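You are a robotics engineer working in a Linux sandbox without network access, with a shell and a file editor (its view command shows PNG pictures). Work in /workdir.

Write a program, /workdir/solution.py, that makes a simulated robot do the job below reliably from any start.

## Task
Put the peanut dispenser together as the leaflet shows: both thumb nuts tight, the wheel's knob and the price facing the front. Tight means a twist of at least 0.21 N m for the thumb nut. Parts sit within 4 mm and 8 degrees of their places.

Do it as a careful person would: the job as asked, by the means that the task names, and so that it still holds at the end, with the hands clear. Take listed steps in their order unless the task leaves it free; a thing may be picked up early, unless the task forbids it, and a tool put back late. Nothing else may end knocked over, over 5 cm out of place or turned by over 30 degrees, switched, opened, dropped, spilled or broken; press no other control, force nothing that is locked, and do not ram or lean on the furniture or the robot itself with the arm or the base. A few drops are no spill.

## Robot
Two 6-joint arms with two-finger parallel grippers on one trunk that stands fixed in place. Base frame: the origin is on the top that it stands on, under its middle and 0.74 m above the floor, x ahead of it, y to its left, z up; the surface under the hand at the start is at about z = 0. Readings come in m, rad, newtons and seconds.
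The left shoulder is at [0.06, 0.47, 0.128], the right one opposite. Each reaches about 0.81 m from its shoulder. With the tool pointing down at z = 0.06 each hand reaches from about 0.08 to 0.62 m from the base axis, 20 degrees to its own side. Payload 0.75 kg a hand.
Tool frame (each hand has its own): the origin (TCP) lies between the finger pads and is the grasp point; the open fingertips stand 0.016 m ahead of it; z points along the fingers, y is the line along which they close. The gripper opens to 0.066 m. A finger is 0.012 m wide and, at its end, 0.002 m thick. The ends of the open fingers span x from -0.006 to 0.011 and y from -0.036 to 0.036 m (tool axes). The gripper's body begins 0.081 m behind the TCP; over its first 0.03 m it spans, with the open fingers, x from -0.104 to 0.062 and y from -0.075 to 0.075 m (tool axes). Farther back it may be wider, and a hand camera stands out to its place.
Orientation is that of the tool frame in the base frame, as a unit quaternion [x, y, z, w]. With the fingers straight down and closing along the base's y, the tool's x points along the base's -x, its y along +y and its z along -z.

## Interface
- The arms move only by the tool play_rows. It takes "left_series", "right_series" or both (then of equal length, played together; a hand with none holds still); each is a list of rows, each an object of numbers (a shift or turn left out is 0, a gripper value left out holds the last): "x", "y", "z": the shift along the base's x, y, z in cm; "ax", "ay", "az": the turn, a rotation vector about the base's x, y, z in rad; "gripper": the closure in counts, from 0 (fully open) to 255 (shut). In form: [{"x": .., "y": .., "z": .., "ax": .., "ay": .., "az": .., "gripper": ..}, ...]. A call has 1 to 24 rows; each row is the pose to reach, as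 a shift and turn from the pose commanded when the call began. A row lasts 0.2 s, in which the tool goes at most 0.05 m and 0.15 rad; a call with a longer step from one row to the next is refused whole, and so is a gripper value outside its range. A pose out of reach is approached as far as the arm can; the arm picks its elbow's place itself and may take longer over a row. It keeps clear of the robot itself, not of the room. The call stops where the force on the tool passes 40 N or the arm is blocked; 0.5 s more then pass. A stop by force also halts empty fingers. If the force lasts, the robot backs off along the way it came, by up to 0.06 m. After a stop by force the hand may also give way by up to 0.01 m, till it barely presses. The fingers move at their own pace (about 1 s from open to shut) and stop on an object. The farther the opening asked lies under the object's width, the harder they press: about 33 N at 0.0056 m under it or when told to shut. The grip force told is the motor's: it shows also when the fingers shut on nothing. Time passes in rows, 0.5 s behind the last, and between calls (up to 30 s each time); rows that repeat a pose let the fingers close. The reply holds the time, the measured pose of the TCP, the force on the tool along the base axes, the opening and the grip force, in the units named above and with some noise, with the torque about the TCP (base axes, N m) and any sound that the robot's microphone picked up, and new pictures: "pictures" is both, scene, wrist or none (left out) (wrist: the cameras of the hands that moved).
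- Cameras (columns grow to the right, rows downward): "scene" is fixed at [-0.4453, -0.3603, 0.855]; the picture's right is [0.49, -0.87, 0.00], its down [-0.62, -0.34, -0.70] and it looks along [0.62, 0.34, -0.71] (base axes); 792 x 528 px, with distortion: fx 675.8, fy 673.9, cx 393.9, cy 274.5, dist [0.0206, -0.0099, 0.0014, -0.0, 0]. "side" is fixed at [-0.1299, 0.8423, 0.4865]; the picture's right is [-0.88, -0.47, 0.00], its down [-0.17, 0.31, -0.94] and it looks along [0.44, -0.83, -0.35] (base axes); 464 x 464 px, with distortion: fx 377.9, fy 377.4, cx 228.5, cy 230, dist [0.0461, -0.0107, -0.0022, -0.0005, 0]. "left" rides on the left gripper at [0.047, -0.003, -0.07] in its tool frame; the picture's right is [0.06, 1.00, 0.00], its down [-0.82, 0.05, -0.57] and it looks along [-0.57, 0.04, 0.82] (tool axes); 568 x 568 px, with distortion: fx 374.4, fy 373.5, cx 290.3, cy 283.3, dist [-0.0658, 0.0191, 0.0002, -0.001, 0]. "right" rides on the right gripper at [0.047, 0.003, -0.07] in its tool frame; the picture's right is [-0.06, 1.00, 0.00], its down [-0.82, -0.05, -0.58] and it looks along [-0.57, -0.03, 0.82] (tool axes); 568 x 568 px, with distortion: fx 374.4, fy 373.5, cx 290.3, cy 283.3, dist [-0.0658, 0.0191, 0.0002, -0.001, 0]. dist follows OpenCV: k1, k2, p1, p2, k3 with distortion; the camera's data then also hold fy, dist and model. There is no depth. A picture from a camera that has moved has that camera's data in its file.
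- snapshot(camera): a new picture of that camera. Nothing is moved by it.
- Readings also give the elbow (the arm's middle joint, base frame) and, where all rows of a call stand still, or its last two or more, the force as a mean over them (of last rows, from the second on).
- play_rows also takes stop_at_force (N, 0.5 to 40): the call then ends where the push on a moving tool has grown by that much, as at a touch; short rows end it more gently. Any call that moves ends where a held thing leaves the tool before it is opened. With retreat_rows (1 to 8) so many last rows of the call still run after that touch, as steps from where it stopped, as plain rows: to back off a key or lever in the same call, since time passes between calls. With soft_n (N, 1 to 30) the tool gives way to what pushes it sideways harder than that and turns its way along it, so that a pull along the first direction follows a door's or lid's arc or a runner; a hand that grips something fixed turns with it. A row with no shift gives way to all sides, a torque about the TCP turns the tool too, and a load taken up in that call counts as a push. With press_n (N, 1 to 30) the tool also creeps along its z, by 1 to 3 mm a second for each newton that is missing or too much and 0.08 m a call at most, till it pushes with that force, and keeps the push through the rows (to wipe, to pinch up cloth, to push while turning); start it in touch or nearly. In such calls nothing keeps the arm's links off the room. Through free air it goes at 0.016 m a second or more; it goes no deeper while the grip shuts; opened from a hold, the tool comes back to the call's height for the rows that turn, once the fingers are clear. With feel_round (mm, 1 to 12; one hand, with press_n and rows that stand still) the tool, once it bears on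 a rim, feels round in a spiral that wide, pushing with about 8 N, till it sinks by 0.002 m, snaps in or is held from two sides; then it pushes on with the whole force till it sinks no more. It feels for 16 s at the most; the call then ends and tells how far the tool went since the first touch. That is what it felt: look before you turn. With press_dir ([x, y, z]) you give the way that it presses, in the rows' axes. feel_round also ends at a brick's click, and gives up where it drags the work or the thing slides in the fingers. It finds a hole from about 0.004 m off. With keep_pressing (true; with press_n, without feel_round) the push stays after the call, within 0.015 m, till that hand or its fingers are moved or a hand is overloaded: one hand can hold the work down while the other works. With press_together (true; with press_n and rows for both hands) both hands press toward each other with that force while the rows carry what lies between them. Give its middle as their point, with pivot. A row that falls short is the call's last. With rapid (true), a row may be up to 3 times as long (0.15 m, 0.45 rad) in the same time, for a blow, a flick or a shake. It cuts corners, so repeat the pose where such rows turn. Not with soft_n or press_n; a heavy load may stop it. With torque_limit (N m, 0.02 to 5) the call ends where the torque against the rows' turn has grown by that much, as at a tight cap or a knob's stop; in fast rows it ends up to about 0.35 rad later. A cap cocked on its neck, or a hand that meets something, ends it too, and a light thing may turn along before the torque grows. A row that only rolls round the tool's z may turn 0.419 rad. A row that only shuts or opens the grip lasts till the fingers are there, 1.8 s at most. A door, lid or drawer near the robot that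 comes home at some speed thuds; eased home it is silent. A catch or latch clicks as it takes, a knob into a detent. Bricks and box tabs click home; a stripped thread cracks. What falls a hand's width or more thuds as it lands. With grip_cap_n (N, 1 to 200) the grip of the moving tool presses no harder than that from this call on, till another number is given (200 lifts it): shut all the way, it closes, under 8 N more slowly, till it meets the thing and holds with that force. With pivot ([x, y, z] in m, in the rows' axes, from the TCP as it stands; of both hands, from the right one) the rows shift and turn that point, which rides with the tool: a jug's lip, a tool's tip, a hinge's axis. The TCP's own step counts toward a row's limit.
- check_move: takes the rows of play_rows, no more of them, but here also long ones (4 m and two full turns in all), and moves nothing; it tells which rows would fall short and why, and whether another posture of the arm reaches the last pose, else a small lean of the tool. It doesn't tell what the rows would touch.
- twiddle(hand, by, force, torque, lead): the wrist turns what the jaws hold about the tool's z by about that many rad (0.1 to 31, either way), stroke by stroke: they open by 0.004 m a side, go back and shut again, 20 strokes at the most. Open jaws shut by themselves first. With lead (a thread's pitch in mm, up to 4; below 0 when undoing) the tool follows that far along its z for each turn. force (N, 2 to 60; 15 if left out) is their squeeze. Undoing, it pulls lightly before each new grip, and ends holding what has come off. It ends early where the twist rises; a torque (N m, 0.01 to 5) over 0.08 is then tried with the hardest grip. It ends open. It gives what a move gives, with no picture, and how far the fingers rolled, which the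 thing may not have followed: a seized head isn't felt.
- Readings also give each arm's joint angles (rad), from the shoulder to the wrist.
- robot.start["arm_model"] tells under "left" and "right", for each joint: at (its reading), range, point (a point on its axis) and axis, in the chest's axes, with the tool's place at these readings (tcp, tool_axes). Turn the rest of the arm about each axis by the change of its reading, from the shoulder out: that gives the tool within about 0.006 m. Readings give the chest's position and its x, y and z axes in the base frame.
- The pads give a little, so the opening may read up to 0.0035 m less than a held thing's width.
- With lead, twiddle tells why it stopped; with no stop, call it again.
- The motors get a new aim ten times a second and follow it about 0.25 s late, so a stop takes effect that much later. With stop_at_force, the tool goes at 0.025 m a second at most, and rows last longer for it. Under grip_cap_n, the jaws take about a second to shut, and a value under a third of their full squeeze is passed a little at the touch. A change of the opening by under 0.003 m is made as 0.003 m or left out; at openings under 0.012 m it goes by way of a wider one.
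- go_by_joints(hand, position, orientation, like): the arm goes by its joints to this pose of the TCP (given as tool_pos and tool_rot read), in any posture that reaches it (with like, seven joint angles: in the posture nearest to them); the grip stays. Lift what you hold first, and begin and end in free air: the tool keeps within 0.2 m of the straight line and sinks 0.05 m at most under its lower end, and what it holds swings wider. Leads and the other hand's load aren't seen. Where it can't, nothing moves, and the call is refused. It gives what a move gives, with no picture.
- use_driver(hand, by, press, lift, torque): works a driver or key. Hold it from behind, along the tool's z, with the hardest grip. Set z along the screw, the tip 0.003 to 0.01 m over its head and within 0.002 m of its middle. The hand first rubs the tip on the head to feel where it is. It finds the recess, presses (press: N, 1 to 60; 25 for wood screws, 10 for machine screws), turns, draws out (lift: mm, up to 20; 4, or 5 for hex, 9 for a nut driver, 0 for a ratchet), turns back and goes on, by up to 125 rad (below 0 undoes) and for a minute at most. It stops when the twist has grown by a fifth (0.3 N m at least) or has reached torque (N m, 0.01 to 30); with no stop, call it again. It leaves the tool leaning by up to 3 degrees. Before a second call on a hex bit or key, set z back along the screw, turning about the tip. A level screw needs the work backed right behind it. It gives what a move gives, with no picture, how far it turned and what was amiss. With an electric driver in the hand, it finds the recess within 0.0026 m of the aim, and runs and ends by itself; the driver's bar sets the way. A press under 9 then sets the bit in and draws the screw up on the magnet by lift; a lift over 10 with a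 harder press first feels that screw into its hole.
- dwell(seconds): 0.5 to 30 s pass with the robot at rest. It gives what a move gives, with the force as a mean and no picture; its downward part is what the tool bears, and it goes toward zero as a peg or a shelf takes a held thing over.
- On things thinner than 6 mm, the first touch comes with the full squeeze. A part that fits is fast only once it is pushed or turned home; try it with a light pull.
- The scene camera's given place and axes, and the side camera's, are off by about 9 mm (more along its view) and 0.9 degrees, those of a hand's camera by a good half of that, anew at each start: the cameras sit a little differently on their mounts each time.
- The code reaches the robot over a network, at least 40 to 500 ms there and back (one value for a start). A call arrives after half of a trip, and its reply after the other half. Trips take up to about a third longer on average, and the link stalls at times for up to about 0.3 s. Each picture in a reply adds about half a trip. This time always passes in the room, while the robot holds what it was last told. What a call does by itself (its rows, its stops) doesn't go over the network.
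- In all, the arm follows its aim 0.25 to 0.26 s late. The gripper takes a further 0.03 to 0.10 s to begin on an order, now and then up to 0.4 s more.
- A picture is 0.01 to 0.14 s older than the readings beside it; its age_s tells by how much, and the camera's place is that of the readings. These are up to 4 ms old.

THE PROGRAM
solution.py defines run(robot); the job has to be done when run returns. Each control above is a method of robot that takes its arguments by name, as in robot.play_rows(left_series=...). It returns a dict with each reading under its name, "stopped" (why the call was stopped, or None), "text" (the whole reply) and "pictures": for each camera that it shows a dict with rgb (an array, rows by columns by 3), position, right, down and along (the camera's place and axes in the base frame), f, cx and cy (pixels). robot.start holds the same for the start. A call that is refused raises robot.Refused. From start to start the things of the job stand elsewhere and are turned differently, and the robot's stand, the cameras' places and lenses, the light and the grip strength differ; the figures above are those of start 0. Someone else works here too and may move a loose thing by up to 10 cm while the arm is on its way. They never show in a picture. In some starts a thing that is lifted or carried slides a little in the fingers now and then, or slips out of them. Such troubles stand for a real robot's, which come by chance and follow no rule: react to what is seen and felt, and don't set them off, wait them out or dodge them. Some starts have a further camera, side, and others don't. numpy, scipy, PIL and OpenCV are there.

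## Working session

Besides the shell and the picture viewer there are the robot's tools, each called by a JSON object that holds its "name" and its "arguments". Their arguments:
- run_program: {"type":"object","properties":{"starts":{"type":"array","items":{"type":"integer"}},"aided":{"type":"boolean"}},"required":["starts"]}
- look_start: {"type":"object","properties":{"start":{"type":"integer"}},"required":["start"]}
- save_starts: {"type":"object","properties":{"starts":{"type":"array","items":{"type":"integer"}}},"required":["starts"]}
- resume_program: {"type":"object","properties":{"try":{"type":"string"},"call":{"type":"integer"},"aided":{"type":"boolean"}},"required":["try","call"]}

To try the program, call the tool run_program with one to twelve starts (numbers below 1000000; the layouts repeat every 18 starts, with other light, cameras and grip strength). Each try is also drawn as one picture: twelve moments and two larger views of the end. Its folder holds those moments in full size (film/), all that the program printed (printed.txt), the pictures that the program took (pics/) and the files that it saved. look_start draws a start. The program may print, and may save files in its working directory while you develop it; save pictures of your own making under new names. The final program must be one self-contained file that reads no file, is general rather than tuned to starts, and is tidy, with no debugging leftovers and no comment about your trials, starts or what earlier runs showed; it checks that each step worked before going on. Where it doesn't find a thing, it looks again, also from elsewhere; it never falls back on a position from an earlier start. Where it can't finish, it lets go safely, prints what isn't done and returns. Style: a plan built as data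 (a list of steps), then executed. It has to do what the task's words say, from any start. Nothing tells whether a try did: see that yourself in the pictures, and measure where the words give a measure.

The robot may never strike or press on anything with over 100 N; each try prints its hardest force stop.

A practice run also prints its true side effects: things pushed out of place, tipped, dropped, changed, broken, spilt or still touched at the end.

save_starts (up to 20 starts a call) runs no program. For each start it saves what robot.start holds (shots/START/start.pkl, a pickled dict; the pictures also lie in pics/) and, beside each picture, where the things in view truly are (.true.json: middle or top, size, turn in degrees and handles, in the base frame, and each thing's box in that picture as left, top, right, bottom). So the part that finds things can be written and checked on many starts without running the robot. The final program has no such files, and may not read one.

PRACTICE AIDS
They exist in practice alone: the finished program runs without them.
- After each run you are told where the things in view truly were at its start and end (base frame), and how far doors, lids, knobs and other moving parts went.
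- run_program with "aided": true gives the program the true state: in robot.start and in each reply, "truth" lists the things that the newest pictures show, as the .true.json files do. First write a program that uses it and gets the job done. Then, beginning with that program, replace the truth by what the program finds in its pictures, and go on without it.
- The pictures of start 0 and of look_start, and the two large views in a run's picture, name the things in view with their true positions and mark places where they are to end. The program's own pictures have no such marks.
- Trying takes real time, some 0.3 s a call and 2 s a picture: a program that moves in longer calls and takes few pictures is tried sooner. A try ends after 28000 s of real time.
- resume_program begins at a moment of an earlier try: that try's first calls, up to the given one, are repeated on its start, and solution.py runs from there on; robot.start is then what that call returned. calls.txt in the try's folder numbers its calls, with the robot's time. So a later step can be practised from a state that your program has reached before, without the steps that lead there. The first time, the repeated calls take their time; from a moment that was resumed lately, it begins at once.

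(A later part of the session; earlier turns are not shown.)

```bash
cd /workdir && cat src/10_geometry.py src/20_shapes.py
```

```text
"""Assembles the peanut dispenser with two soft arms and their hand cameras.

Every part is known as a small solid model whose edges are fitted to the pictures. Looks at the
dispenser's foot calibrate the arms; looks at the part in the fingers guide each insertion.
Lengths are in mm and angles in rad. A pose is a 4 x 4 matrix, and a twist is a small shift
followed by a rotation vector, both in the pose's own axes.
"""
from dataclasses import dataclass, field
from itertools import product

import cv2
import numpy as np
from scipy.spatial import ConvexHull
from scipy.spatial.transform import Rotation

DEG = np.pi / 180
RANDOM = np.random.default_rng(0)
norm = np.linalg.norm


class Trouble(Exception):
    """Something did not work out; the text says what."""


# ---------------------------------------------------------------- poses

def rot(vector):
    return cv2.Rodrigues(np.asarray(vector, float))[0]


def rotvec(matrix):
    return Rotation.from_matrix(matrix[:3, :3]).as_rotvec()


def pose(place=(0, 0, 0), axes=None):
    result = np.eye(4)
    result[:3, 3] = place
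    if axes is not None:
        result[:3, :3] = axes
    return result


def turn(x=0, y=0, z=0):
    return pose(axes=rot((x, y, z)))


def flat(x=0, y=0, z=0, yaw=0):
    return pose((x, y, z), rot((0, 0, yaw)))


def inv(frame):
    return pose(-frame[:3, :3].T @ frame[:3, 3], frame[:3, :3].T)


def apply(frame, points):
    return np.asarray(points) @ frame[:3, :3].T + frame[:3, 3]


def twist(vector):
    return pose(vector[:3], rot(vector[3:]))


def untwist(frame):
    return np.r_[frame[:3, 3], rotvec(frame)]


def raised(frame, height):
    return pose((0, 0, height)) @ frame


def heading(frame):
    return np.arctan2(frame[1, 0], frame[0, 0])


def lean(frame):
    return np.arccos(np.clip(frame[2, 2], -1, 1))


def wrap(angle, period=2 * np.pi):
    return (angle + period / 2) % period - period / 2


def blend(start, end, share):
    axes = rot(rotvec(end @ inv(start)) * share) @ start[:3, :3]
    return pose(start[:3, 3] + (end[:3, 3] - start[:3, 3]) * share, axes)


def spread(shift, degrees, about=np.eye(4)):
    """Covariance of a twist whose shifts and turns are independent in the frame `about`."""
    sigma = np.r_[np.broadcast_to(shift, 3), np.broadcast_to(degrees, 3) * DEG]
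    carry = np.zeros((6, 6))
    carry[:3, :3] = carry[3:, 3:] = about[:3, :3]
    carry[:3, 3:] = np.cross(about[:3, 3], about[:3, :3].T).T
    return carry @ np.diag(sigma ** 2) @ carry.T


# ---------------------------------------------------------------- solid models

def box(xs, ys, zs):
    return np.array(list(product(xs, ys, zs)), float)


def rect(a, b, z):
    return np.array([(a, b, z), (-a, b, z), (-a, -b, z), (a, -b, z)], float)


def ring(radius, z, x=0, y=0):
    angles = np.arange(24) * np.pi / 12
    return np.c_[x + radius * np.cos(angles), y + radius * np.sin(angles), np.full(24, z)]


def rod(radius, bottom, top, x=0, y=0):
    return np.r_[ring(radius, bottom, x, y), ring(radius, top, x, y)]


def walls(a, b, bottom, top, thick):
    loops = [rect(a - t, b - t, z) for t in (0, thick) for z in (bottom, top)]
    return [np.concatenate([loop[[i, i - 1]] for loop in loops]) for i in range(4)]


def rounded(corners, radius):
    steps = np.arange(4) * np.pi / 6
    octant = np.array([(np.cos(u) * np.cos(v), np.sin(u) * np.cos(v), np.sin(v))
                       for v in steps[:3] for u in steps] + [(0, 0, 1)])
    middle = corners.mean(0)
    return np.concatenate([c + np.sign(c - middle) * radius * (octant - 1) for c in corners])


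def along(a, b, step):
    """Points on the line from a to b, each followed by the line's direction."""
    count = max(1, int(norm(b - a) / step))
    shares = (np.arange(count)[:, None] + 0.5) / count
    return np.c_[a + (b - a) * shares, np.tile((b - a) / norm(b - a), (count, 1))]


class Shape:
    """A union of convex solids, with the edges and drawn outlines that a camera can see on it."""

    def __init__(self, solids, outlines=(), step=1.5):
        self.solids, self.planes = solids, []
        rows = []
        for corners in solids:
            hull = ConvexHull(corners)
            faces = hull.equations
            self.planes.append(faces[np.unique(faces.round(4) + 0.0, axis=0, return_index=True)[1]])
            for f, k in np.ndindex(hull.neighbors.shape):
                g = hull.neighbors[f, k]
                if g > f and faces[f, :3] @ faces[g, :3] < 0.9995:
                    line = along(*corners[np.delete(hull.simplices[f], k)], step)
                    rows.append(np.c_[line, np.tile(np.r_[faces[f, :3], faces[g, :3]], (len(line), 1))])
        rows = np.concatenate(rows)
        rows = [rows[self.is_edge(*np.split(rows, 4, axis=1))]]
        for loop in outlines:
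            for a, b in zip(loop, np.roll(loop, 1, axis=0)):
                rows.append(np.pad(along(a, b, step), ((0, 0), (0, 6))))
        self.points, self.tangents, self.side_a, self.side_b = np.split(np.concatenate(rows), 4, axis=1)
        self.smooth = (self.side_a * self.side_b).sum(1) > 0.83
        self.low, self.high = np.concatenate(solids).min(0), np.concatenate(solids).max(0)
        self.middle = (self.low + self.high) / 2

    def inside(self, points):
        return np.any([(points @ p[:, :3].T + p[:, 3]).max(1) < 1e-6 for p in self.planes], axis=0)

    def is_edge(self, points, tangents, side_a, side_b):
        """Tells the edges of the union from the seams between its solids."""
        out = (side_a + side_b) / norm(side_a + side_b, axis=1, keepdims=True)
        across = np.cross(tangents, out)
        filled = sum(self.inside(points + 0.2 * (np.cos(a) * out + np.sin(a) * across)).astype(int)
                     for a in (np.arange(12) + 0.27) * np.pi / 6)
        smooth = (side_a * side_b).sum(1) > 0.83
        return np.where(smooth, ~self.inside(points + 0.2 * out), (filled != 6) & (filled < 11))

    def hides(self, points, eye, margin=-0.05):
        """Which of the points have a solid between them and the eye."""
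        hidden = np.zeros(len(points), bool)
        for planes in self.planes:
            near = points @ planes[:, :3].T + planes[:, 3] - margin
            far = planes[:, :3] @ eye + planes[:, 3] - margin
            cross = near / np.where(near == far, 1e-9, near - far)
            enter = np.where(near > 0, np.where(far > 0, 2, cross), 0).max(1)
            leave = np.where((near <= 0) & (far > 0), cross, 1).min(1)
            hidden |= enter < leave
        return hidden

    def edges(self, eye):
        """The edge points that are seen from the eye, and their tangents."""
        sight = eye - self.points
        grazing = (sight * self.side_a).sum(1) * (sight * self.side_b).sum(1) < 0
        index = np.flatnonzero(~self.smooth | grazing)
        lifted = self.points[index] + 0.3 * sight[index] / norm(sight[index], axis=1, keepdims=True)
        index = index[~self.hides(lifted, eye)]
        return self.points[index], self.tangents[index]


BOTH = (-1, 1)


def foot_shape():
    solids = [rounded(box((-100, 100), (-70, 70), (2, 14)), 3.5)]
    for s in BOTH:
        solids += [rod(9, 14, 88, 70 * s, 10), rod(3.9, 88, 106.7, 70 * s, 10),
                   box((51 * s, 53.8 * s), (-22.8, 42.8), (14, 18.5))]
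        solids += [box((20 * s, 51 * s), (10 + 30 * t, 10 + 32.8 * t), (14, 18.5)) for t in BOTH]
    return Shape(solids + [wall + (-62, -54, 0) for wall in walls(35.8, 8.8, 14, 25.4, 5.1)])


def dish_shape():
    dividers = [box((23.6 * s, 27.2 * s), (-23.6, 23.6), (3, 18)) for s in BOTH]
    return Shape(walls(50, 29, 0, 18, 5.4) + dividers + [box((-44.6, 44.6), (-23.6, 23.6), (0, 3))])


def bridge_shape():
    arms = [box((29.9 * s, 85 * s), (-14.9, 14.9), (0, 8)) for s in BOTH]
    return Shape(walls(29.9, 29.9, 0, 8, 5.3) + arms, [ring(4.7, 8, 70 * s) for s in BOTH])


def spout_shape():
    funnel = np.r_[rect(16, 16, 0), rect(24, 24, 20), rect(24, 24, 26)]
    return Shape(walls(28, 28, 26, 42, 3.3) + [funnel])


def housing_shape():
    solids = [box((28 * s, 24.8 * s), (-28, 28), (8.5, 50)) for s in BOTH]
    solids += [box((-24.8, 24.8), (28 * s, 24.8 * s), (8.5, 30)) for s in BOTH]
    cheek = ((24.8, 30), (4.9, 30), (4.9, 46), (8, 50), (24.8, 50))
    solids += [np.array([(x * s, y * t, z) for x, z in cheek for y in (24.8, 28)]) for s in BOTH for t in BOTH]
    return Shape(solids + [box((-24, 24), (-24, 24), (0, 8.5))])


def wheel_shape():
    """The axle runs along y, with the knob at its negative end."""
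    rounds = [rod(14.3, -48, -38.5), rod(4, -38.5, 31), rod(7, -23, 23)]
    vanes = [apply(turn(y=k * 60 * DEG), box((-19, 19), (-19.2, 19.2), (-1.5, 1.5))) for k in range(3)]
    return Shape([solid + (0, 0, 17.2) for solid in [apply(turn(x=-90 * DEG), r) for r in rounds] + vanes])


def hopper_shape():
    body = np.r_[rect(60, 28, 108), rect(60, 28, 48.2), rect(24, 28, 8)]
    labels = [np.array([(x, 28 * s, z) for x, z in ((-40, 63.7), (40, 63.7), (40, 91.4), (-40, 91.4))]) for s in BOTH]
    return Shape([body, box((-24, 24), (-24, 24), (0, 8))], labels + [rect(57, 25, 108)])


def lid_shape():
    return Shape([rounded(box((-61, 61), (-29, 29), (7, 11)), 1.2), box((-56, 56), (-24, 24), (0, 7)),
                  rod(7, 11, 22), rod(11.4, 22, 34)])


def board_shape():
    rests = [box((41 * s, 51 * s), (-52, 8), (6, 18)) for s in BOTH]
    return Shape([box((-100, 100), (-62.5, 62.5), (0, 6)), box((-40, 40), (38, 57), (6, 18))] + rests)


SHAPES = {
    "foot": foot_shape(),
    "dish": dish_shape(),
    "cup": Shape([np.r_[ring(22.2, 0), ring(22.7, 40)]]),
    "bridge": bridge_shape(),
    "nut": Shape([rod(14.8, 3, 15)], [ring(4.1, 15)]),
    "spout": spout_shape(),
    "housing": housing_shape(),
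    "wheel": wheel_shape(),
    "hopper": hopper_shape(),
    "lid": lid_shape(),
    "plate": Shape([rounded(box((-30, 30), (-3, 3), (0, 42)), 1.5)]),
    "board": board_shape(),
    "case": Shape([box((-100, 100), (-75, 75), (0, 130))], step=4),
    "leaflet": Shape([np.array([(x, y, z) for x in (-210, 210)
                                for y, z in ((-96, 0), (-93, 0), (40, 265), (43, 265))], float)], step=4),
}


class Fingers:
    """The two fingers in the tool frame at a given opening: their outline and the view they block."""

    OUTLINE = np.array([[(-2, 0, 16), (-17, 4.2, -26)], [(-2, 0, 16), (7.8, 0, 16)], [(7.8, 2, 16), (16.6, 19.8, -26)]])
    BODY = np.array([(-2, 0, 16), (7.8, 0, 16), (7.8, 2, 16), (-2, 2, 16), (-27, 7, -54), (-22, 28, -54),
                     (30, 5.6, -42), (20, 26.5, -42), (34, 7, -54), (33, 29, -50), (33, 7, -62), (33, 29, -62)])

    def __init__(self, opening):
        self.opening = opening
        self.middle = np.array([3, 0, 10.0])

    def side(self, points, sign):
        return (points + (0, self.opening / 2, 0)) * (1, sign, 1)

    def edges(self, eye):
        lines = np.concatenate([along(*self.side(ends, s), 1.2)[1:] for s in BOTH for ends in self.OUTLINE])
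        return lines[:, :3], lines[:, 3:]

    def bodies(self):
        return [self.side(self.BODY, s) for s in BOTH]
```

```bash
cd /workdir && cat src/30_vision.py src/40_arm.py
```

```text
# ---------------------------------------------------------------- pictures and edge fitting

class Picture:
    """A camera picture with its lens. `frame` is the camera's pose in the base frame."""

    def __init__(self, data):
        self.rgb = data["rgb"]
        self.focal, self.centre = np.array([data["f"], data["fy"]]), np.array([data["cx"], data["cy"]])
        self.dist = np.array(data["dist"], float)
        axes = Rotation.from_matrix(np.c_[data["right"], data["down"], data["along"]]).as_matrix()
        self.frame = pose(np.array(data["position"]) * 1000, axes)
        self.tone = np.sqrt(self.rgb.astype(np.float32) + 10) * 16
        self.size = np.array(self.rgb.shape[1::-1])
        self.blocked = np.zeros(self.rgb.shape[:2], np.uint8)

    def project(self, points):
        """Pixels of points that are given in the camera's frame."""
        xy = points[..., :2] / np.maximum(points[..., 2:], 1)
        r2, k = np.minimum((xy * xy).sum(-1, keepdims=True), 2.0), self.dist
        bent = xy * (1 + k[0] * r2 + k[1] * r2 * r2) + 2 * k[[2, 3]] * xy[..., :1] * xy[..., 1:]
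        return (bent + k[[3, 2]] * (r2 + 2 * xy * xy)) * self.focal + self.centre

    def rays(self, pixels):
        """Directions in the camera's frame in which the pixels look."""
        lens = np.array([[self.focal[0], 0, self.centre[0]], [0, self.focal[1], self.centre[1]], [0, 0, 1]])
        xy = cv2.undistortPoints(np.array(pixels, float).reshape(-1, 1, 2), lens, self.dist).reshape(-1, 2)
        return np.c_[xy, np.ones(len(xy))]

    def block(self, corners):
        """Marks what a convex body, given in the camera's frame, covers."""
        pairs = corners[np.array(np.triu_indices(len(corners), 1)).T]
        points = np.concatenate([pairs[:, 0] + (pairs[:, 1] - pairs[:, 0]) * s for s in np.linspace(0, 1, 25)])
        points = points[norm(points[:, :2], axis=1) < 1.4 * points[:, 2]]
        outline = cv2.convexHull(self.project(points).round().astype(np.int32))
        cv2.fillConvexPoly(self.blocked, outline, 1)
        cv2.polylines(self.blocked, [outline], True, 1, 9)

    def shows(self, pixels):
        index = np.clip(pixels, 0, self.size - 1).astype(int)
        within = ((pixels > 3) & (pixels < self.size - 4)).all(-1)
        return within & (self.blocked[index[..., 1], index[..., 0]] == 0)

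    def steps(self, pixels, normals, reach, count):
        """Along each normal, the offsets and the strengths of the strongest steps in colour."""
        offsets = np.arange(-reach - 1.5, reach + 1.6, 0.5)
        spots = pixels[:, None] + offsets[:, None] * normals[:, None]
        sideways = normals[:, None, ::-1] * (1, -1)
        colours = sum(cv2.remap(self.tone, (spots + k * sideways).astype(np.float32), None, cv2.INTER_LINEAR,
                                borderMode=cv2.BORDER_REPLICATE) for k in range(-2, 3)) / 5
        slope = norm(colours[:, 4:] - colours[:, :-4] + colours[:, 3:-1] - colours[:, 1:-3], axis=2) / 3
        before, here, after = slope[:, :-2], slope[:, 1:-1], slope[:, 2:]
        strength = ((here >= before) & (here > after) & self.shows(spots[:, 3:-3])) * here ** 2 / (here ** 2 + 25)
        exact = offsets[3:-3] + 0.25 * (before - after) / np.minimum(before - 2 * here + after, -1e-6)
        best = np.argsort(-strength, axis=1)[:, :count]
        return np.take_along_axis(exact, best, 1), np.take_along_axis(strength, best, 1)


class Group:
    """Shapes at fixed poses to each other, fitted as one."""

    def __init__(self, members):
        self.members = members

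    def edges(self, eye):
        found = []
        for shape, frame in self.members:
            points, tangents = shape.edges(apply(inv(frame), eye))
            points, tangents = apply(frame, points), tangents @ frame[:3, :3].T
            others = [member for member in self.members if member[1] is not frame]
            seen = ~hidden(points, eye, others, -0.8)
            found.append(np.c_[points, tangents][seen])
        found = np.concatenate(found)
        return found[:, :3], found[:, 3:]


def hidden(points, eye, screens, margin):
    result = np.zeros(len(points), bool)
    for shape, frame in screens:
        result |= shape.hides(apply(inv(frame), points), apply(inv(frame), eye), margin)
    return result


def outline(picture, shape, frame, screens=(), most=900):
    """A shape's visible edge points with their pixels and normals; poses are in the camera's frame."""
    points, tangents = shape.edges(inv(frame)[:3, 3])
    placed = apply(frame, points)
    pixels = picture.project(placed)
    ways = picture.project(placed + tangents @ frame[:3, :3].T) - pixels
    lengths = norm(ways, axis=1)
    index = np.flatnonzero(picture.shows(pixels) & (placed[:, 2] > 15) & (lengths * placed[:, 2] > 0.3 * picture.focal[0]))
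    index = index[~hidden(placed[index], np.zeros(3), screens, 0.8)]
    index = index[::1 + len(index) // most]
    return points[index], pixels[index], ways[index, ::-1] * (-1, 1) / lengths[index, None]


@dataclass
class Fit:
    frame: np.ndarray
    doubt: np.ndarray
    score: float = 0.0
    count: int = 0


def fit(picture, shape, guess, doubt, screens=()):
    """Moves a shape from a guessed pose in the camera's frame till its edges lie on the picture's.

    Many starts are drawn from the guess's covariance `doubt`, and the best one is polished. The
    score is the share of the visible edge points that meet a clear step in colour.
    """
    frame, prior = guess, np.linalg.inv(doubt)
    for width, starts, most in ((1.0, 64, 260), (0.1, 32, 320), (0.0, 1, 900)):
        points, pixels, normals = outline(picture, shape, frame, screens, most)
        if len(points) < 12:
            return Fit(guess, doubt)
        placed = apply(frame, points)
        pull = np.c_[normals, -(normals * placed[:, :2]).sum(1) / placed[:, 2]] * picture.focal[0] / placed[:, 2:]
        pull = pull @ frame[:3, :3]
        slopes = np.c_[pull, np.cross(points, pull)]
        squares = (slopes[:, :, None] * slopes[:, None]).reshape(-1, 36)
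        scatter = np.sqrt(((slopes @ doubt) * slopes).sum(1).mean() * width)
        offsets, strengths = picture.steps(pixels, normals, int(np.clip(2.5 * scatter, 4, 50)), 6 if width else 3)
        moves = RANDOM.multivariate_normal(np.zeros(6), doubt * width, starts, check_valid="ignore")
        moves[0] = 0
        moved = untwist(inv(guess) @ frame)
        for blur in np.geomspace(max(1.2, 0.4 * scatter), 0.8, 10):
            misses = offsets - (moves @ slopes.T)[..., None]
            votes = strengths * np.exp(-0.5 * (misses / blur) ** 2)
            total = votes.sum(2)
            weights = total / (total + 0.15) * min(1, 150 / len(points)) / blur ** 2
            certainty = (weights @ squares).reshape(-1, 6, 6) + prior
            drive = (weights * (votes * misses).sum(2) / (total + 1e-9)) @ slopes - (moves + moved) @ prior
            moves = moves + np.linalg.solve(certainty, drive[..., None])[..., 0]
        scores = votes.max(2).mean(1)
        best = np.argmax(scores - 0.004 * (((moves + moved) @ prior) * (moves + moved)).sum(1))
        frame = frame @ twist(moves[best])
    return Fit(frame, np.linalg.inv(certainty[best]), float(scores[best]), len(points))


def fit_fingers(picture, guess, opening):
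    """Finds the tool frame in a hand camera's frame from the dark outline of the open fingers."""
    fingers = Fingers(opening)
    points, pixels, normals = outline(picture, fingers, guess)
    cores = picture.project(apply(guess, np.sign(points[:, 1:2]) * (0, opening / 2 + 8, 0) + (5, 0, -10)))
    inward = normals * np.sign(((cores - pixels) * normals).sum(1))[:, None]
    dark = (cv2.GaussianBlur(picture.rgb.max(2), (0, 0), 1) < 75).astype(np.float32)
    shifts = box(np.arange(-18, 18.1, 1.5), np.arange(-18, 18.1, 1.5), np.arange(-18, 18.1, 2))
    spots = picture.project(apply(guess, points[::2]) + shifts[:, None])
    contrast = sum(np.sign(k) * cv2.remap(dark, (spots + k * inward[::2]).astype(np.float32), None, cv2.INTER_LINEAR)
                   for k in (-9, -4, 4, 9))
    guess = pose(shifts[contrast.mean(1).argmax()]) @ guess
    return fit(picture, fingers, guess, spread(2, 0.5))


# ---------------------------------------------------------------- the arms

UPPER_ARM, ELBOW_BEND, FOREARM, HAND = np.hypot(300, 60), np.arctan2(60, 300), 300.0, 199.7
REACH = UPPER_ARM + FOREARM - 9
LOWEST = np.array([-2.9, -1.5, 0.45, -1.5, 0.3, -2.98])
HIGHEST = np.array([2.9, 1.17, 2.85, 1.5, 2.13, 2.98])
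DOWN = pose(axes=np.diag([-1.0, 1, -1]))
OPEN = 66.0
SLACK = np.array([0.004, 0.008, 0.005, 0.005, 0.005, 0.009])
CALIBRATION_SIGMA = np.r_[np.full(6, 1.7 * DEG), np.array([0.1, 0.2, 0.6, 0.6]) * DEG, [0.8] * 3, [0.4 * DEG] * 3]


def hand_spheres(opening):
    """Spheres (x, y, z, radius) in the tool frame that cover the hand; the first 24 are its fingers."""
    finger = [(0, 1.5, 14, 2), (6, 1.5, 14, 2), (-1, 3, 8, 3.5), (7, 3, 8, 3.5), (-3, 5.5, 0, 5.5), (8, 5.5, 0, 5.5),
              (-5, 8.5, -12, 8), (11, 8.5, -12, 8), (-9, 13, -30, 12), (14, 13, -30, 12),
              (-13, 18, -53, 16), (18, 18, -53, 16)]
    spheres = [(x, s * (y + opening / 2), z, r) for s in BOTH for x, y, z, r in finger]
    spheres += [(x, y, -96, 18) for x in (-13, 13) for y in range(-66, 67, 22)]
    spheres += [(50, 0, -78, 18), (-55, 0, -130, 25)] + [(-82, y, -128, 29) for y in (-8, 8)]
    return np.array(spheres + [(0, 0, z, 40) for z in (-125, -160, -200)], float)


class Arm:
    """One arm: its kinematics, its errors as learnt from pictures, and its moves.

    Joint angles are those of the motors. `tool` and `joints_for` go between them and the true pose.
    """

    def __init__(self, robot, side):
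        self.robot, self.side = robot, side
        start = robot.start
        self.shoulder = (np.array(start["arm_model"][side]["point"][1]) + start["chest position"]) * 1000
        self.errors = np.zeros(len(CALIBRATION_SIGMA))
        self.read(start)
        self.aim = self.joints.copy()
        self.lag = np.outer(SLACK, BOTH)
        self.stated_mount = inv(self.forward(self.joints)) @ Picture(start["pictures"][side]).frame
        self.mount = None
        self.load = None

    def read(self, reply):
        self.reply = reply
        self.opening = reply[self.side + "_width"] * 1000
        axes = Rotation.from_quat(reply[self.side + "_tool_rot"]).as_matrix()
        self.joints = self.inverse(pose(np.array(reply[self.side + "_tool_pos"]) * 1000, axes))

    # Kinematics

    def links(self, q):
        """Poses of the upper arm, the forearm at the elbow, the wrist and the tool."""
        upper = pose(self.shoulder, rot((0, 0, q[0])) @ rot((0, q[1], 0)))
        fore = upper @ pose((60, 0, 300), rot((0, q[2], 0)))
        wrist = fore @ pose((0, 0, FOREARM), rot((0, 0, q[3])) @ rot((0, q[4], 0)))
        return upper, fore, wrist, wrist @ flat(z=HAND, yaw=q[5])

    def forward(self, q):
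        return self.links(q)[3]

    def inverse(self, frame):
        wrist = frame[:3, 3] - frame[:3, 2] * HAND - self.shoulder
        span = np.clip(norm(wrist), 50, UPPER_ARM + FOREARM - 0.01)
        waist, slope = np.arctan2(wrist[1], wrist[0]), np.arctan2(norm(wrist[:2]), wrist[2])
        upper = slope - np.arccos((UPPER_ARM ** 2 + span ** 2 - FOREARM ** 2) / (2 * UPPER_ARM * span)) - ELBOW_BEND
        fore = slope + np.arccos((FOREARM ** 2 + span ** 2 - UPPER_ARM ** 2) / (2 * FOREARM * span))
        rest = (rot((0, 0, waist)) @ rot((0, fore, 0))).T @ frame[:3, :3]
        return np.array([waist, upper, fore - upper, np.arctan2(rest[1, 2], rest[0, 2]), lean(rest),
                         np.arctan2(rest[2, 1], -rest[2, 0])])

    @staticmethod
    def bend(q, errors):
        """How far the joints truly stand from their motors: a zero offset, and sag under gravity."""
        pitch, weight = q[1] + q[2], 0.63
        forearm_roll = weight * np.sin(pitch) * np.sin(q[4]) * -np.sin(q[3])
        wrist = weight * (np.sin(pitch) * np.cos(q[4]) * np.cos(q[3]) + np.cos(pitch) * np.sin(q[4]))
        elbow = 3.4 * np.sin(pitch)
        torques = np.array([6.2 * np.sin(q[1] + ELBOW_BEND) + elbow, elbow, forearm_roll, wrist])
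        return errors[:6] + np.r_[0, errors[6:10] * torques, 0]

    def tool(self, q=None, errors=None):
        q = self.joints if q is None else q
        errors = self.errors if errors is None else errors
        return self.forward(q + self.bend(q, errors)) @ twist(errors[10:])

    def joints_for(self, frame):
        q = self.inverse(frame @ inv(twist(self.errors[10:])))
        return q - self.bend(q, self.errors)

    def ease(self, frame):
        """How far the pose lies within the arm's limits, in rad; below zero it is out of reach."""
        if norm(frame[:3, 3] - frame[:3, 2] * HAND - self.shoulder) > REACH:
            return -1.0
        q = self.joints_for(frame)
        return min((q - LOWEST).min(), (HIGHEST - q).min())

    def spheres(self, frame, opening, whole=True):
        """Spheres in the base frame that cover the hand at this pose, and with `whole` the forearm."""
        hand = hand_spheres(opening)
        hand[:, :3] = apply(frame, hand[:, :3])
        if not whole:
            return hand
        fore = self.links(self.inverse(frame))[1]
        return np.r_[hand, np.c_[apply(fore, box([0], [0], range(0, 300, 45))), np.full(7, 42)]]

    # Moves

    def play(self, aims, pace=1.0, rest=0, closure=None, **options):
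        """Commands the joint angles in turn; `pace` is the share of the top speed."""
        poses, last = [], self.aim
        for aim in aims:
            step = untwist(inv(self.forward(last)) @ self.forward(aim))
            count = int(max(norm(step[:3]) / 42, norm(step[3:]) / 0.125) / pace) + 1
            poses += [last + (aim - last) * k / count for k in range(1, count + 1)]
            last = aim
        poses += [last] * rest
        while poses:
            batch, poses = poses[:22], poses[22:]
            start, rows = self.forward(self.aim), []
            for end in map(self.forward, batch):
                values = np.r_[(end - start)[:3, 3] / 10, rotvec(end @ inv(start))]
                rows.append(dict(zip(("x", "y", "z", "ax", "ay", "az"), values.tolist())))
                if closure is not None:
                    rows[-1]["gripper"] = closure
            self.read(self.robot.play_rows(**{self.side + "_series": rows}, **options))
            self.aim = batch[-1].copy()
            if self.reply["stopped"] or "out of reach" in self.reply["text"]:
                self.aim = self.joints.copy()
                notes = [line for line in self.reply["text"].splitlines() if "out of reach" in line]
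                raise Trouble(f"the {self.side} arm stopped: {self.reply['stopped'] or notes[0]}")

    def glide(self, goal, pace=0.5, rest=0):
        """Moves the tool on a straight line."""
        start = self.tool()
        step = untwist(inv(start) @ goal)
        count = int(max(norm(step[:3]) / 42, norm(step[3:]) / 0.125) / pace) + 1
        self.play([self.joints_for(blend(start, goal, k / count)) for k in range(1, count + 1)], 1.0, rest)

    def grip(self, opening):
        closure = int(np.clip(round(255 * (1 - opening / OPEN)), 0, 255))
        self.play([self.aim], rest=3, closure=closure)

    def nudge(self, goal, point, shift_tolerance, turn_tolerance, lead=0.012):
        """One correction toward the goal that makes up for each joint's friction.

        The wrist sticks and jumps, so it is left alone once it is within the tolerance, and the
        three large joints bring `point`, given in the tool frame, to its place.
        """
        wanted = self.joints_for(goal)
        wanted[3:] = np.where(abs(wanted - self.joints)[3:] > turn_tolerance, wanted[3:], self.joints[3:])
        spot = apply(self.tool(wanted), point)
        levers = np.array([apply(self.tool(wanted + 1e-4 * unit), point) - spot for unit in np.eye(6)[:3]]).T / 1e-4
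        wanted[:3] += np.linalg.solve(levers, apply(goal, point) - spot)
        steps = wanted - self.joints
        driven = np.flatnonzero(abs(steps) > np.r_[0.45 * shift_tolerance / norm(levers, axis=0), [1e-9] * 3])
        ways = (steps[driven] > 0).astype(int)
        aim = self.aim.copy()
        aim[driven] = wanted[driven] + self.lag[driven, ways]
        self.play([aim], 0.3)
        limit = SLACK[driven] * 2 + lead
        self.lag[driven, ways] = np.clip((self.aim - self.joints)[driven], -limit, limit)

    def miss(self, goal, point):
        """How far `point` of the tool is from where the goal wants it, and the largest wrist error."""
        return apply(goal, point) - apply(self.tool(), point), abs(self.joints_for(goal) - self.joints)[3:].max()

    def settle(self, goal, point, shift_tolerance, turn_tolerance, height_tolerance=1.0, tries=14):
        for _ in range(tries):
            shift, angle = self.miss(goal, point)
            if norm(shift[:2]) < shift_tolerance and abs(shift[2]) < height_tolerance and angle < 1.3 * turn_tolerance:
                return True
            self.nudge(goal, point, shift_tolerance, turn_tolerance)
        return False

    def look(self):
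        """A new picture of the hand's camera, with the joint angles that it was taken at."""
        picture = Picture(self.robot.snapshot(camera=self.side)["pictures"][self.side])
        picture.arm, picture.joints = self, self.joints
        if self.mount is None:
            found = fit_fingers(picture, inv(self.stated_mount), self.opening)
            if found.score < 0.75:
                return None
            self.mount = inv(found.frame)
        for body in Fingers(self.opening).bodies():
            picture.block(apply(inv(self.mount), body))
        picture.frame = self.tool() @ self.mount
        return picture
```

View /workdir/start0/pics/000_scene.png

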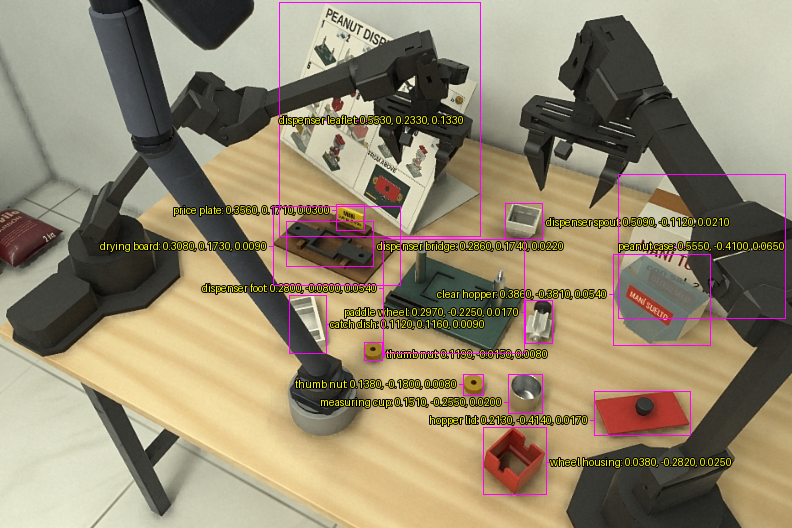

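```bash
cd /workdir && cat solution.py && cat dev/mont.py dev/ba2.py dev/kin1.py dev/kin2.py && ls runs/005_start2 runs/005_start2/pics | head -70
```

```text
import numpy as np, pickle, time
from scipy.spatial.transform import Rotation as Rot
def rv(v): return Rot.from_rotvec(v).as_matrix()
def rx(a): return rv([a,0,0])
def rz(a): return rv([0,0,a])
def ry(a): return rv([0,a,0])
DOWN=np.diag([-1.,1,-1])
SH={'left':np.array([0.06,0.47,0.128]),'right':np.array([0.06,-0.47,0.128])}
L1=np.hypot(.3,.06);A1=np.arctan2(.06,.3);L2=.3;L3=.1997
LO=np.array([-3,-1.75,0.45,-3,-1.8,-3]);HI=np.array([3,1.2,3.05,3,2.15,3])
def fk(h,q):
    R=rz(q[0]); e=SH[h]+R@ry(q[1]+A1)@[0,0,L1]
    R=R@ry(q[1]+q[2]); w=e+R@[0,0,L2]
    R=R@rz(q[3])@ry(q[4])@rz(q[5])
    return w+R[:,2]*L3,R
def ik(h,p,R):
    w=p-R[:,2]*L3-SH[h]; d=np.linalg.norm(w)
    if d>L1+L2-1e-3 or d<0.05: return None
    q0=np.arctan2(w[1],w[0]); a=np.arctan2(np.hypot(w[0],w[1]),w[2])
    q1=a-np.arccos((L1**2+d*d-L2**2)/(2*L1*d))-A1
    q2=a+np.arccos((L2**2+d*d-L1**2)/(2*L2*d))-q1
    M=(rz(q0)@ry(q1+q2)).T@R
    q=np.array([q0,q1,q2,np.arctan2(M[1,2],M[0,2]),np.arccos(np.clip(M[2,2],-1,1)),np.arctan2(M[2,1],-M[2,0])])
    return q if (q>LO).all() and (q<HI).all() else None
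class Rig:
    def __init__(s,robot):
        s.r=robot; s.last=robot.start; s.log=[]
        s.cmd={h:s.pose(h) for h in('left','right')}
        s.log.append(('start',None,robot.start,None))
    def pose(s,h):
        return np.array(s.last[h+'_tool_pos']),Rot.from_quat(s.last[h+'_tool_rot']).as_matrix()
    def play(s,h,path,grip=None,quiet=False,**kw):
        while path:
            part,path=path[:20],path[20:]
            p0,R0=s.cmd[h]; rows=[]
            for p,R in part:
                r=dict(zip(('x','y','z','ax','ay','az'),map(float,np.r_[(p-p0)*100,Rot.from_matrix(R@R0.T).as_rotvec()])))
                if grip is not None: r['gripper']=grip
                rows.append(r)
            s.last=s.r.play_rows(**{h+'_series':rows},**kw)
            s.cmd[h]=(p,R)
            if s.last['stopped']: print('STOP',s.last['text']); s.cmd[h]=s.pose(h); break
        pm,Rm=s.pose(h)
        if not quiet: print(h,'to',np.round(p,3),'err mm',np.round((pm-p)*1000,1),'deg',np.round(np.degrees(Rot.from_matrix(Rm@R.T).as_rotvec()),1),'F',s.last[h+'_contact_force'],'w',s.last[h+'_width'],'t',s.last['time_s'])
        return s.last
    def go(s,h,p,R,grip=None,v=0.04,w=0.12,hold=1,**kw):
        p=np.array(p,float); p0,R0=s.cmd[h]; d=p-p0; a=Rot.from_matrix(R@R0.T).as_rotvec()
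        n=max(1,int(np.ceil(max(np.linalg.norm(d)/v,np.linalg.norm(a)/w))))
        return s.play(h,[(p0+d*min(1,i/n),rv(a*min(1,i/n))@R0) for i in range(1,n+1+hold)],grip,**kw)
    def goj(s,h,p,R,zmin=0.16,hold=2,**kw):
        p=np.array(p,float); q0=ik(h,*s.cmd[h]); q1=ik(h,p,R)
        if q0 is None: return s.go(h,p,R,hold=hold,**kw)
        ts=np.linspace(0,1,200); P=[fk(h,q0+(q1-q0)*t) for t in ts]
        path=[]; last=s.cmd[h]
        for a,b in P:
            if np.linalg.norm(a-last[0])>0.04 or Rot.from_matrix(b@last[1].T).magnitude()>0.12: last=(a,b); path.append(last)
        return s.play(h,path+[(p,R)]*(1+hold),**kw)
    def snap(s,c,tag=''):
        r=s.r.snapshot(camera=c)
        s.log.append((tag,c,r,{k:v for k,v in s.last.items() if k!='pictures'}))
        return r
    def save(s): pickle.dump(s.log,open('log.pkl','wb'))
CAMP=np.array([0.047,0,-0.07]);CAMA=np.array([-0.574,0,0.819])
def view(P,az,tilt,D):
    R=rz(az)@ry(-tilt)@DOWN
    return np.array(P)-R@CAMA*D-R@CAMP,R
def truth(robot):
    T={}
    for t in robot.start['truth']:
        n=t['name'].split()[-1]
        T[n+'2' if n in T else n]=t
    return T
def run(robot):
    g=Rig(robot); T=truth(robot); F=np.array(T['foot']['centre']); F[2]=0.04
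    t0=time.time()
    # fingers
    for h in('left','right'):
        for c in (0,60,128,190,255,0):
            g.go(h,*g.cmd[h],grip=c,hold=6,quiet=True); g.snap(h,'fing'); print(h,c,g.last[h+'_width'],g.last[h+'_grip_force'])
    # steps
    h='right'; a0=np.arctan2(F[1]-SH[h][1],F[0]-SH[h][0])
    p,R=view(F,np.radians(90),0,0.23); g.goj(h,p,R,hold=3); q0=ik(h,p,R)
    for j in range(6):
        out=[]; st=(0.002,0.002,0.003,0.004,0.004,0.004)[j]
        for k in [2,4,5,6,7,8,7,6,5,4,3,2,1,0,-1,-2,-3,-4,-2,0]:
            q=q0.copy(); q[j]+=k*st; g.go(h,*fk(h,q),hold=0,quiet=True); qm=ik(h,*g.pose(h))
            out.append((k*st*1000,(qm-q0)[j]*1000))
            if k in(8,-4) : g.snap(h,'step')
        print('joint',j,' '.join('%.0f:%.1f'%o for o in out),'rest',np.round((qm-q0)*1000,1))
    print('time',time.time()-t0)
    # close foot views
    for off,az,tilt,D in (((0,0,0),60,-33,.2),((0,0,0),0,-15,.2),((0,0.03,0),0,0,.19),((0,-0.03,0),0,0,.19),((-0.05,0.06,-0.02),0,0,.15),((-0.05,0.06,-0.02),60,-20,.19),((0,0,0),0,25,.2),((0,0,0),0,45,.23),((0,0,0),90,40,.26),((0,0,0),150,25,.23),((0,0,0),-30,20,.23)):
        p,R=view(F+off,np.radians(az),np.radians(tilt),D)
        if ik(h,p,R) is None: print('skip',az,tilt); continue
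        up=p.copy(); up[2]=max(p[2],0.15)
        if ik(h,up,R) is None: up=p
        g.goj(h,up,R,hold=0,quiet=True); g.go(h,p,R,hold=2); g.snap(h,'foot'); g.go(h,up,R,hold=0,quiet=True)
    # look at the left hand
    g.goj('right',*view([0.25,0.05,0.27],np.radians(75),np.radians(55),0.3))
    for az in (-90,-60,-15,30,75):
        g.goj('left',[0.25,0.08,0.2],rz(np.radians(az))@DOWN); g.snap('right','hand')
    print('time',time.time()-t0)
    g.save()
import pickle,cv2,numpy as np,sys
def mont(ims,cols,path,scale=1):
    h=max(i.shape[0] for i in ims); w=max(i.shape[1] for i in ims)
    ims=[np.pad(i,((0,h-i.shape[0]),(0,w-i.shape[1]),(0,0))) for i in ims]
    while len(ims)%cols: ims.append(np.zeros_like(ims[0]))
    im=np.vstack([np.hstack(ims[k:k+cols]) for k in range(0,len(ims),cols)])
    if scale!=1: im=cv2.resize(im,None,fx=scale,fy=scale,interpolation=cv2.INTER_AREA if scale<1 else cv2.INTER_CUBIC)
    cv2.imwrite(path,im,[1,90])
if __name__=='__main__':
    L=pickle.load(open(sys.argv[1],'rb'))
    ims=[]
    for i,l in enumerate(L):
        if l[0] in sys.argv[2].split(','):
            im=cv2.rotate(np.ascontiguousarray(l[2]['pictures'][l[1]]['rgb'][...,::-1]),cv2.ROTATE_180)
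            cv2.putText(im,str(i),(5,20),0,.7,(0,255,0),2); ims.append(im)
    mont(ims,int(sys.argv[3]),'v/a.jpg',float(sys.argv[4]) if len(sys.argv)>4 else 1)
import sys,time; sys.path.insert(0,'dev')
from kin1 import *
sh=make('foot'); views=[]; meta=[]
for run in('004_start2','005_start2'):
    L,TR=load(run)
    for l in L[1:]:
        if l[0] in('foot','step'):
            pic=getpic(l); T=inv(pic.T)@TR['foot']; T=coarse(pic,sh,T,R=50); t=time.time(); T,s=msfit(pic,sh,T,camcov(T,6,2)); views.append((pic,T)); meta.append(l); print('%.2f/%.2fs'%(s,time.time()-t),end=' ')
use=[k for k,l in enumerate(meta) if l[0]=='foot']; print()
par,v=bundle('foot',PAR['foot'],[views[k] for k in use],sigs=(1.2,1,1,1,1),fix='px h')
par,v=bundle('foot',PAR['foot'],[views[k] for k in use],sigs=(1.2,1,1,1,1),fix='a b px h')
sh=make('foot',par); views=[(p,msfit(p,sh,T,camcov(T,2,.5))[0]) for p,T in views]
pickle.dump((par,[T for p,T in views],meta),open('v/foot2.pkl','wb'))
import sys; sys.path.insert(0,'dev')
from ba import *
np.set_printoptions(precision=2,suppress=True,linewidth=170)
SH={'left':np.array([60,470,128.]),'right':np.array([60,-470,128.])}
def Rz(a): return pose(R=rot((0,0,a)))
def Ry(a): return pose(R=rot((0,a,0)))
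def chain(h,q):
    A=[pose(SH[h])@Rz(q[0])]; A.append(A[-1]@Ry(q[1])); A.append(A[-1]@pose((60,0,300))@Ry(q[2]))
    A.append(A[-1]@pose((0,0,200))@Rz(q[3])); A.append(A[-1]@pose((0,0,100))@Ry(q[4])); A.append(A[-1]@Rz(q[5])@pose((0,0,199.7)))
    return A
def getq(st,h):
    q=np.array(st[h+'_joint angles'])[[0,1,3,4,5,6]]
    return q*([-1,1,1,-1,1,-1] if h=='left' else 1)
def toolpose(st,h): return pose(np.array(st[h+'_tool_pos'])*1e3,Rotation.from_quat(st[h+'_tool_rot']).as_matrix())
AX=[2,1,1,2,1,2]
def grav(h,q):
    A=chain(h,q); com=[(1,apply(A[1],np.array([20,0,200.])),.8),(2,apply(A[2],np.array([0,0,140.])),.7),(4,apply(A[5],np.array([-8,0,-125.])),.85)]
    return np.array([sum(np.cross(c-A[j][:3,3],(0,0,-m*9.81e-3))@A[j][:3,AX[j]] for k,c,m in com if k>=j or (k==4)) for j in range(6)])
def solve(obs,h,nobj,verbose=True):
    def res(x,full=False):
        out=[]
        for q,g,M,Tw,Tc,o in obs:
            cam=chain(h,q+x[:6]*.01+x[12:18]*g*.01)[-1]@M@twist(np.r_[x[6:9],x[9:12]*.01])
            d=x[18+3*o:][:3]; W=Tw@flat(d[0],d[1],0,d[2]*.01); P=cam@Tc
            out.append(np.r_[P[:3,3]-W[:3,3],np.degrees(rotvec(P[:3,:3]@W[:3,:3].T))])
        if full: return np.array(out)
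        return np.r_[(np.array(out)*[1,1,1,3,3,3]).ravel(),x[:18]/10,x[18:]*2]
    r=least_squares(res,np.zeros(18+3*nobj),loss='soft_l1'); x=r.x
    print(h,'off deg',np.degrees(x[:6]*.01),'mount',x[6:9],np.degrees(x[9:12]*.01),'sag deg/Nm',np.degrees(x[12:18]*.01),'obj',x[18:])
    R=res(x,True); print('rms',R.std(0),'mad',np.median(abs(R),0)*1.48); return R
if __name__=='__main__':
  L,TR=load('004_start2')
  for h,names in(('left','dish,bridge'),('right','foot,spout,housing,hopper,lid')):
    obs=[]
    for o,n in enumerate(names.split(',')):
        par,Ts=pickle.load(open(f'v/{n}.pkl','rb')); ls=[l for l in L[1:] if l[0]==n]
        for l,T in zip(ls,Ts):
            q=getq(l[3],h); tool=toolpose(l[3],h); e=inv(chain(h,q)[-1])@tool
            obs.append((q,grav(h,q),inv(tool)@getpic(l).T,TR[n],T,o))
            if o==0: print(e[:3,3],np.degrees(rotvec(e)),grav(h,q))
    solve(obs,h,o+1)
import sys; sys.path.insert(0,'dev')
from kin1 import *
import base1
par,Ts,meta=pickle.load(open('v/foot2.pkl','rb')); W=flat(280,-80,0,-np.pi/2); h='right'
Ms=[inv(toolpose(l[3],h))@getpic(l).T for l in meta]; M=pose(np.mean([m[:3,3] for m in Ms],0),Rotation.from_matrix([m[:3,:3] for m in Ms]).mean().as_matrix())
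obs=[]
for l,T in zip(meta,Ts):
    t=getpic(l).T@inv(M); q=base1.ik(h,t[:3,3]/1e3,t[:3,:3]); obs.append((q,grav(h,q),M,W,T,0))
R=solve(obs,h,1)
for l,o,r in zip(meta,obs,R): print(l[0],np.round(np.degrees(o[0])),o[1][3:],r)
runs/005_start2:
calls.txt
film
film.png
log.pkl
pics
printed.txt
solution.py

runs/005_start2/pics:
000_left.json
000_left.png
000_right.json
000_right.png
000_scene.json
000_scene.png
000_side.json
000_side.png
002_left.json
002_left.png
004_left.json
004_left.png
007_left.json
007_left.png
010_left.json
010_left.png
012_left.json
012_left.png
015_left.json
015_left.png
017_right.json
017_right.png
020_right.json
020_right.png
022_right.json
022_right.png
025_right.json
025_right.png
027_right.json
027_right.png
030_right.json
030_right.png
039_right.json
039_right.png
055_right.json
055_right.png
065_right.json
065_right.png
080_right.json
080_right.png
091_right.json
091_right.png
106_right.json
106_right.png
117_right.json
117_right.png
131_right.json
131_right.png
142_right.json
142_right.png
156_right.json
156_right.png
166_right.json
166_right.png
181_right.json
181_right.png
187_right.json
187_right.png
191_right.json
191_right.png
```

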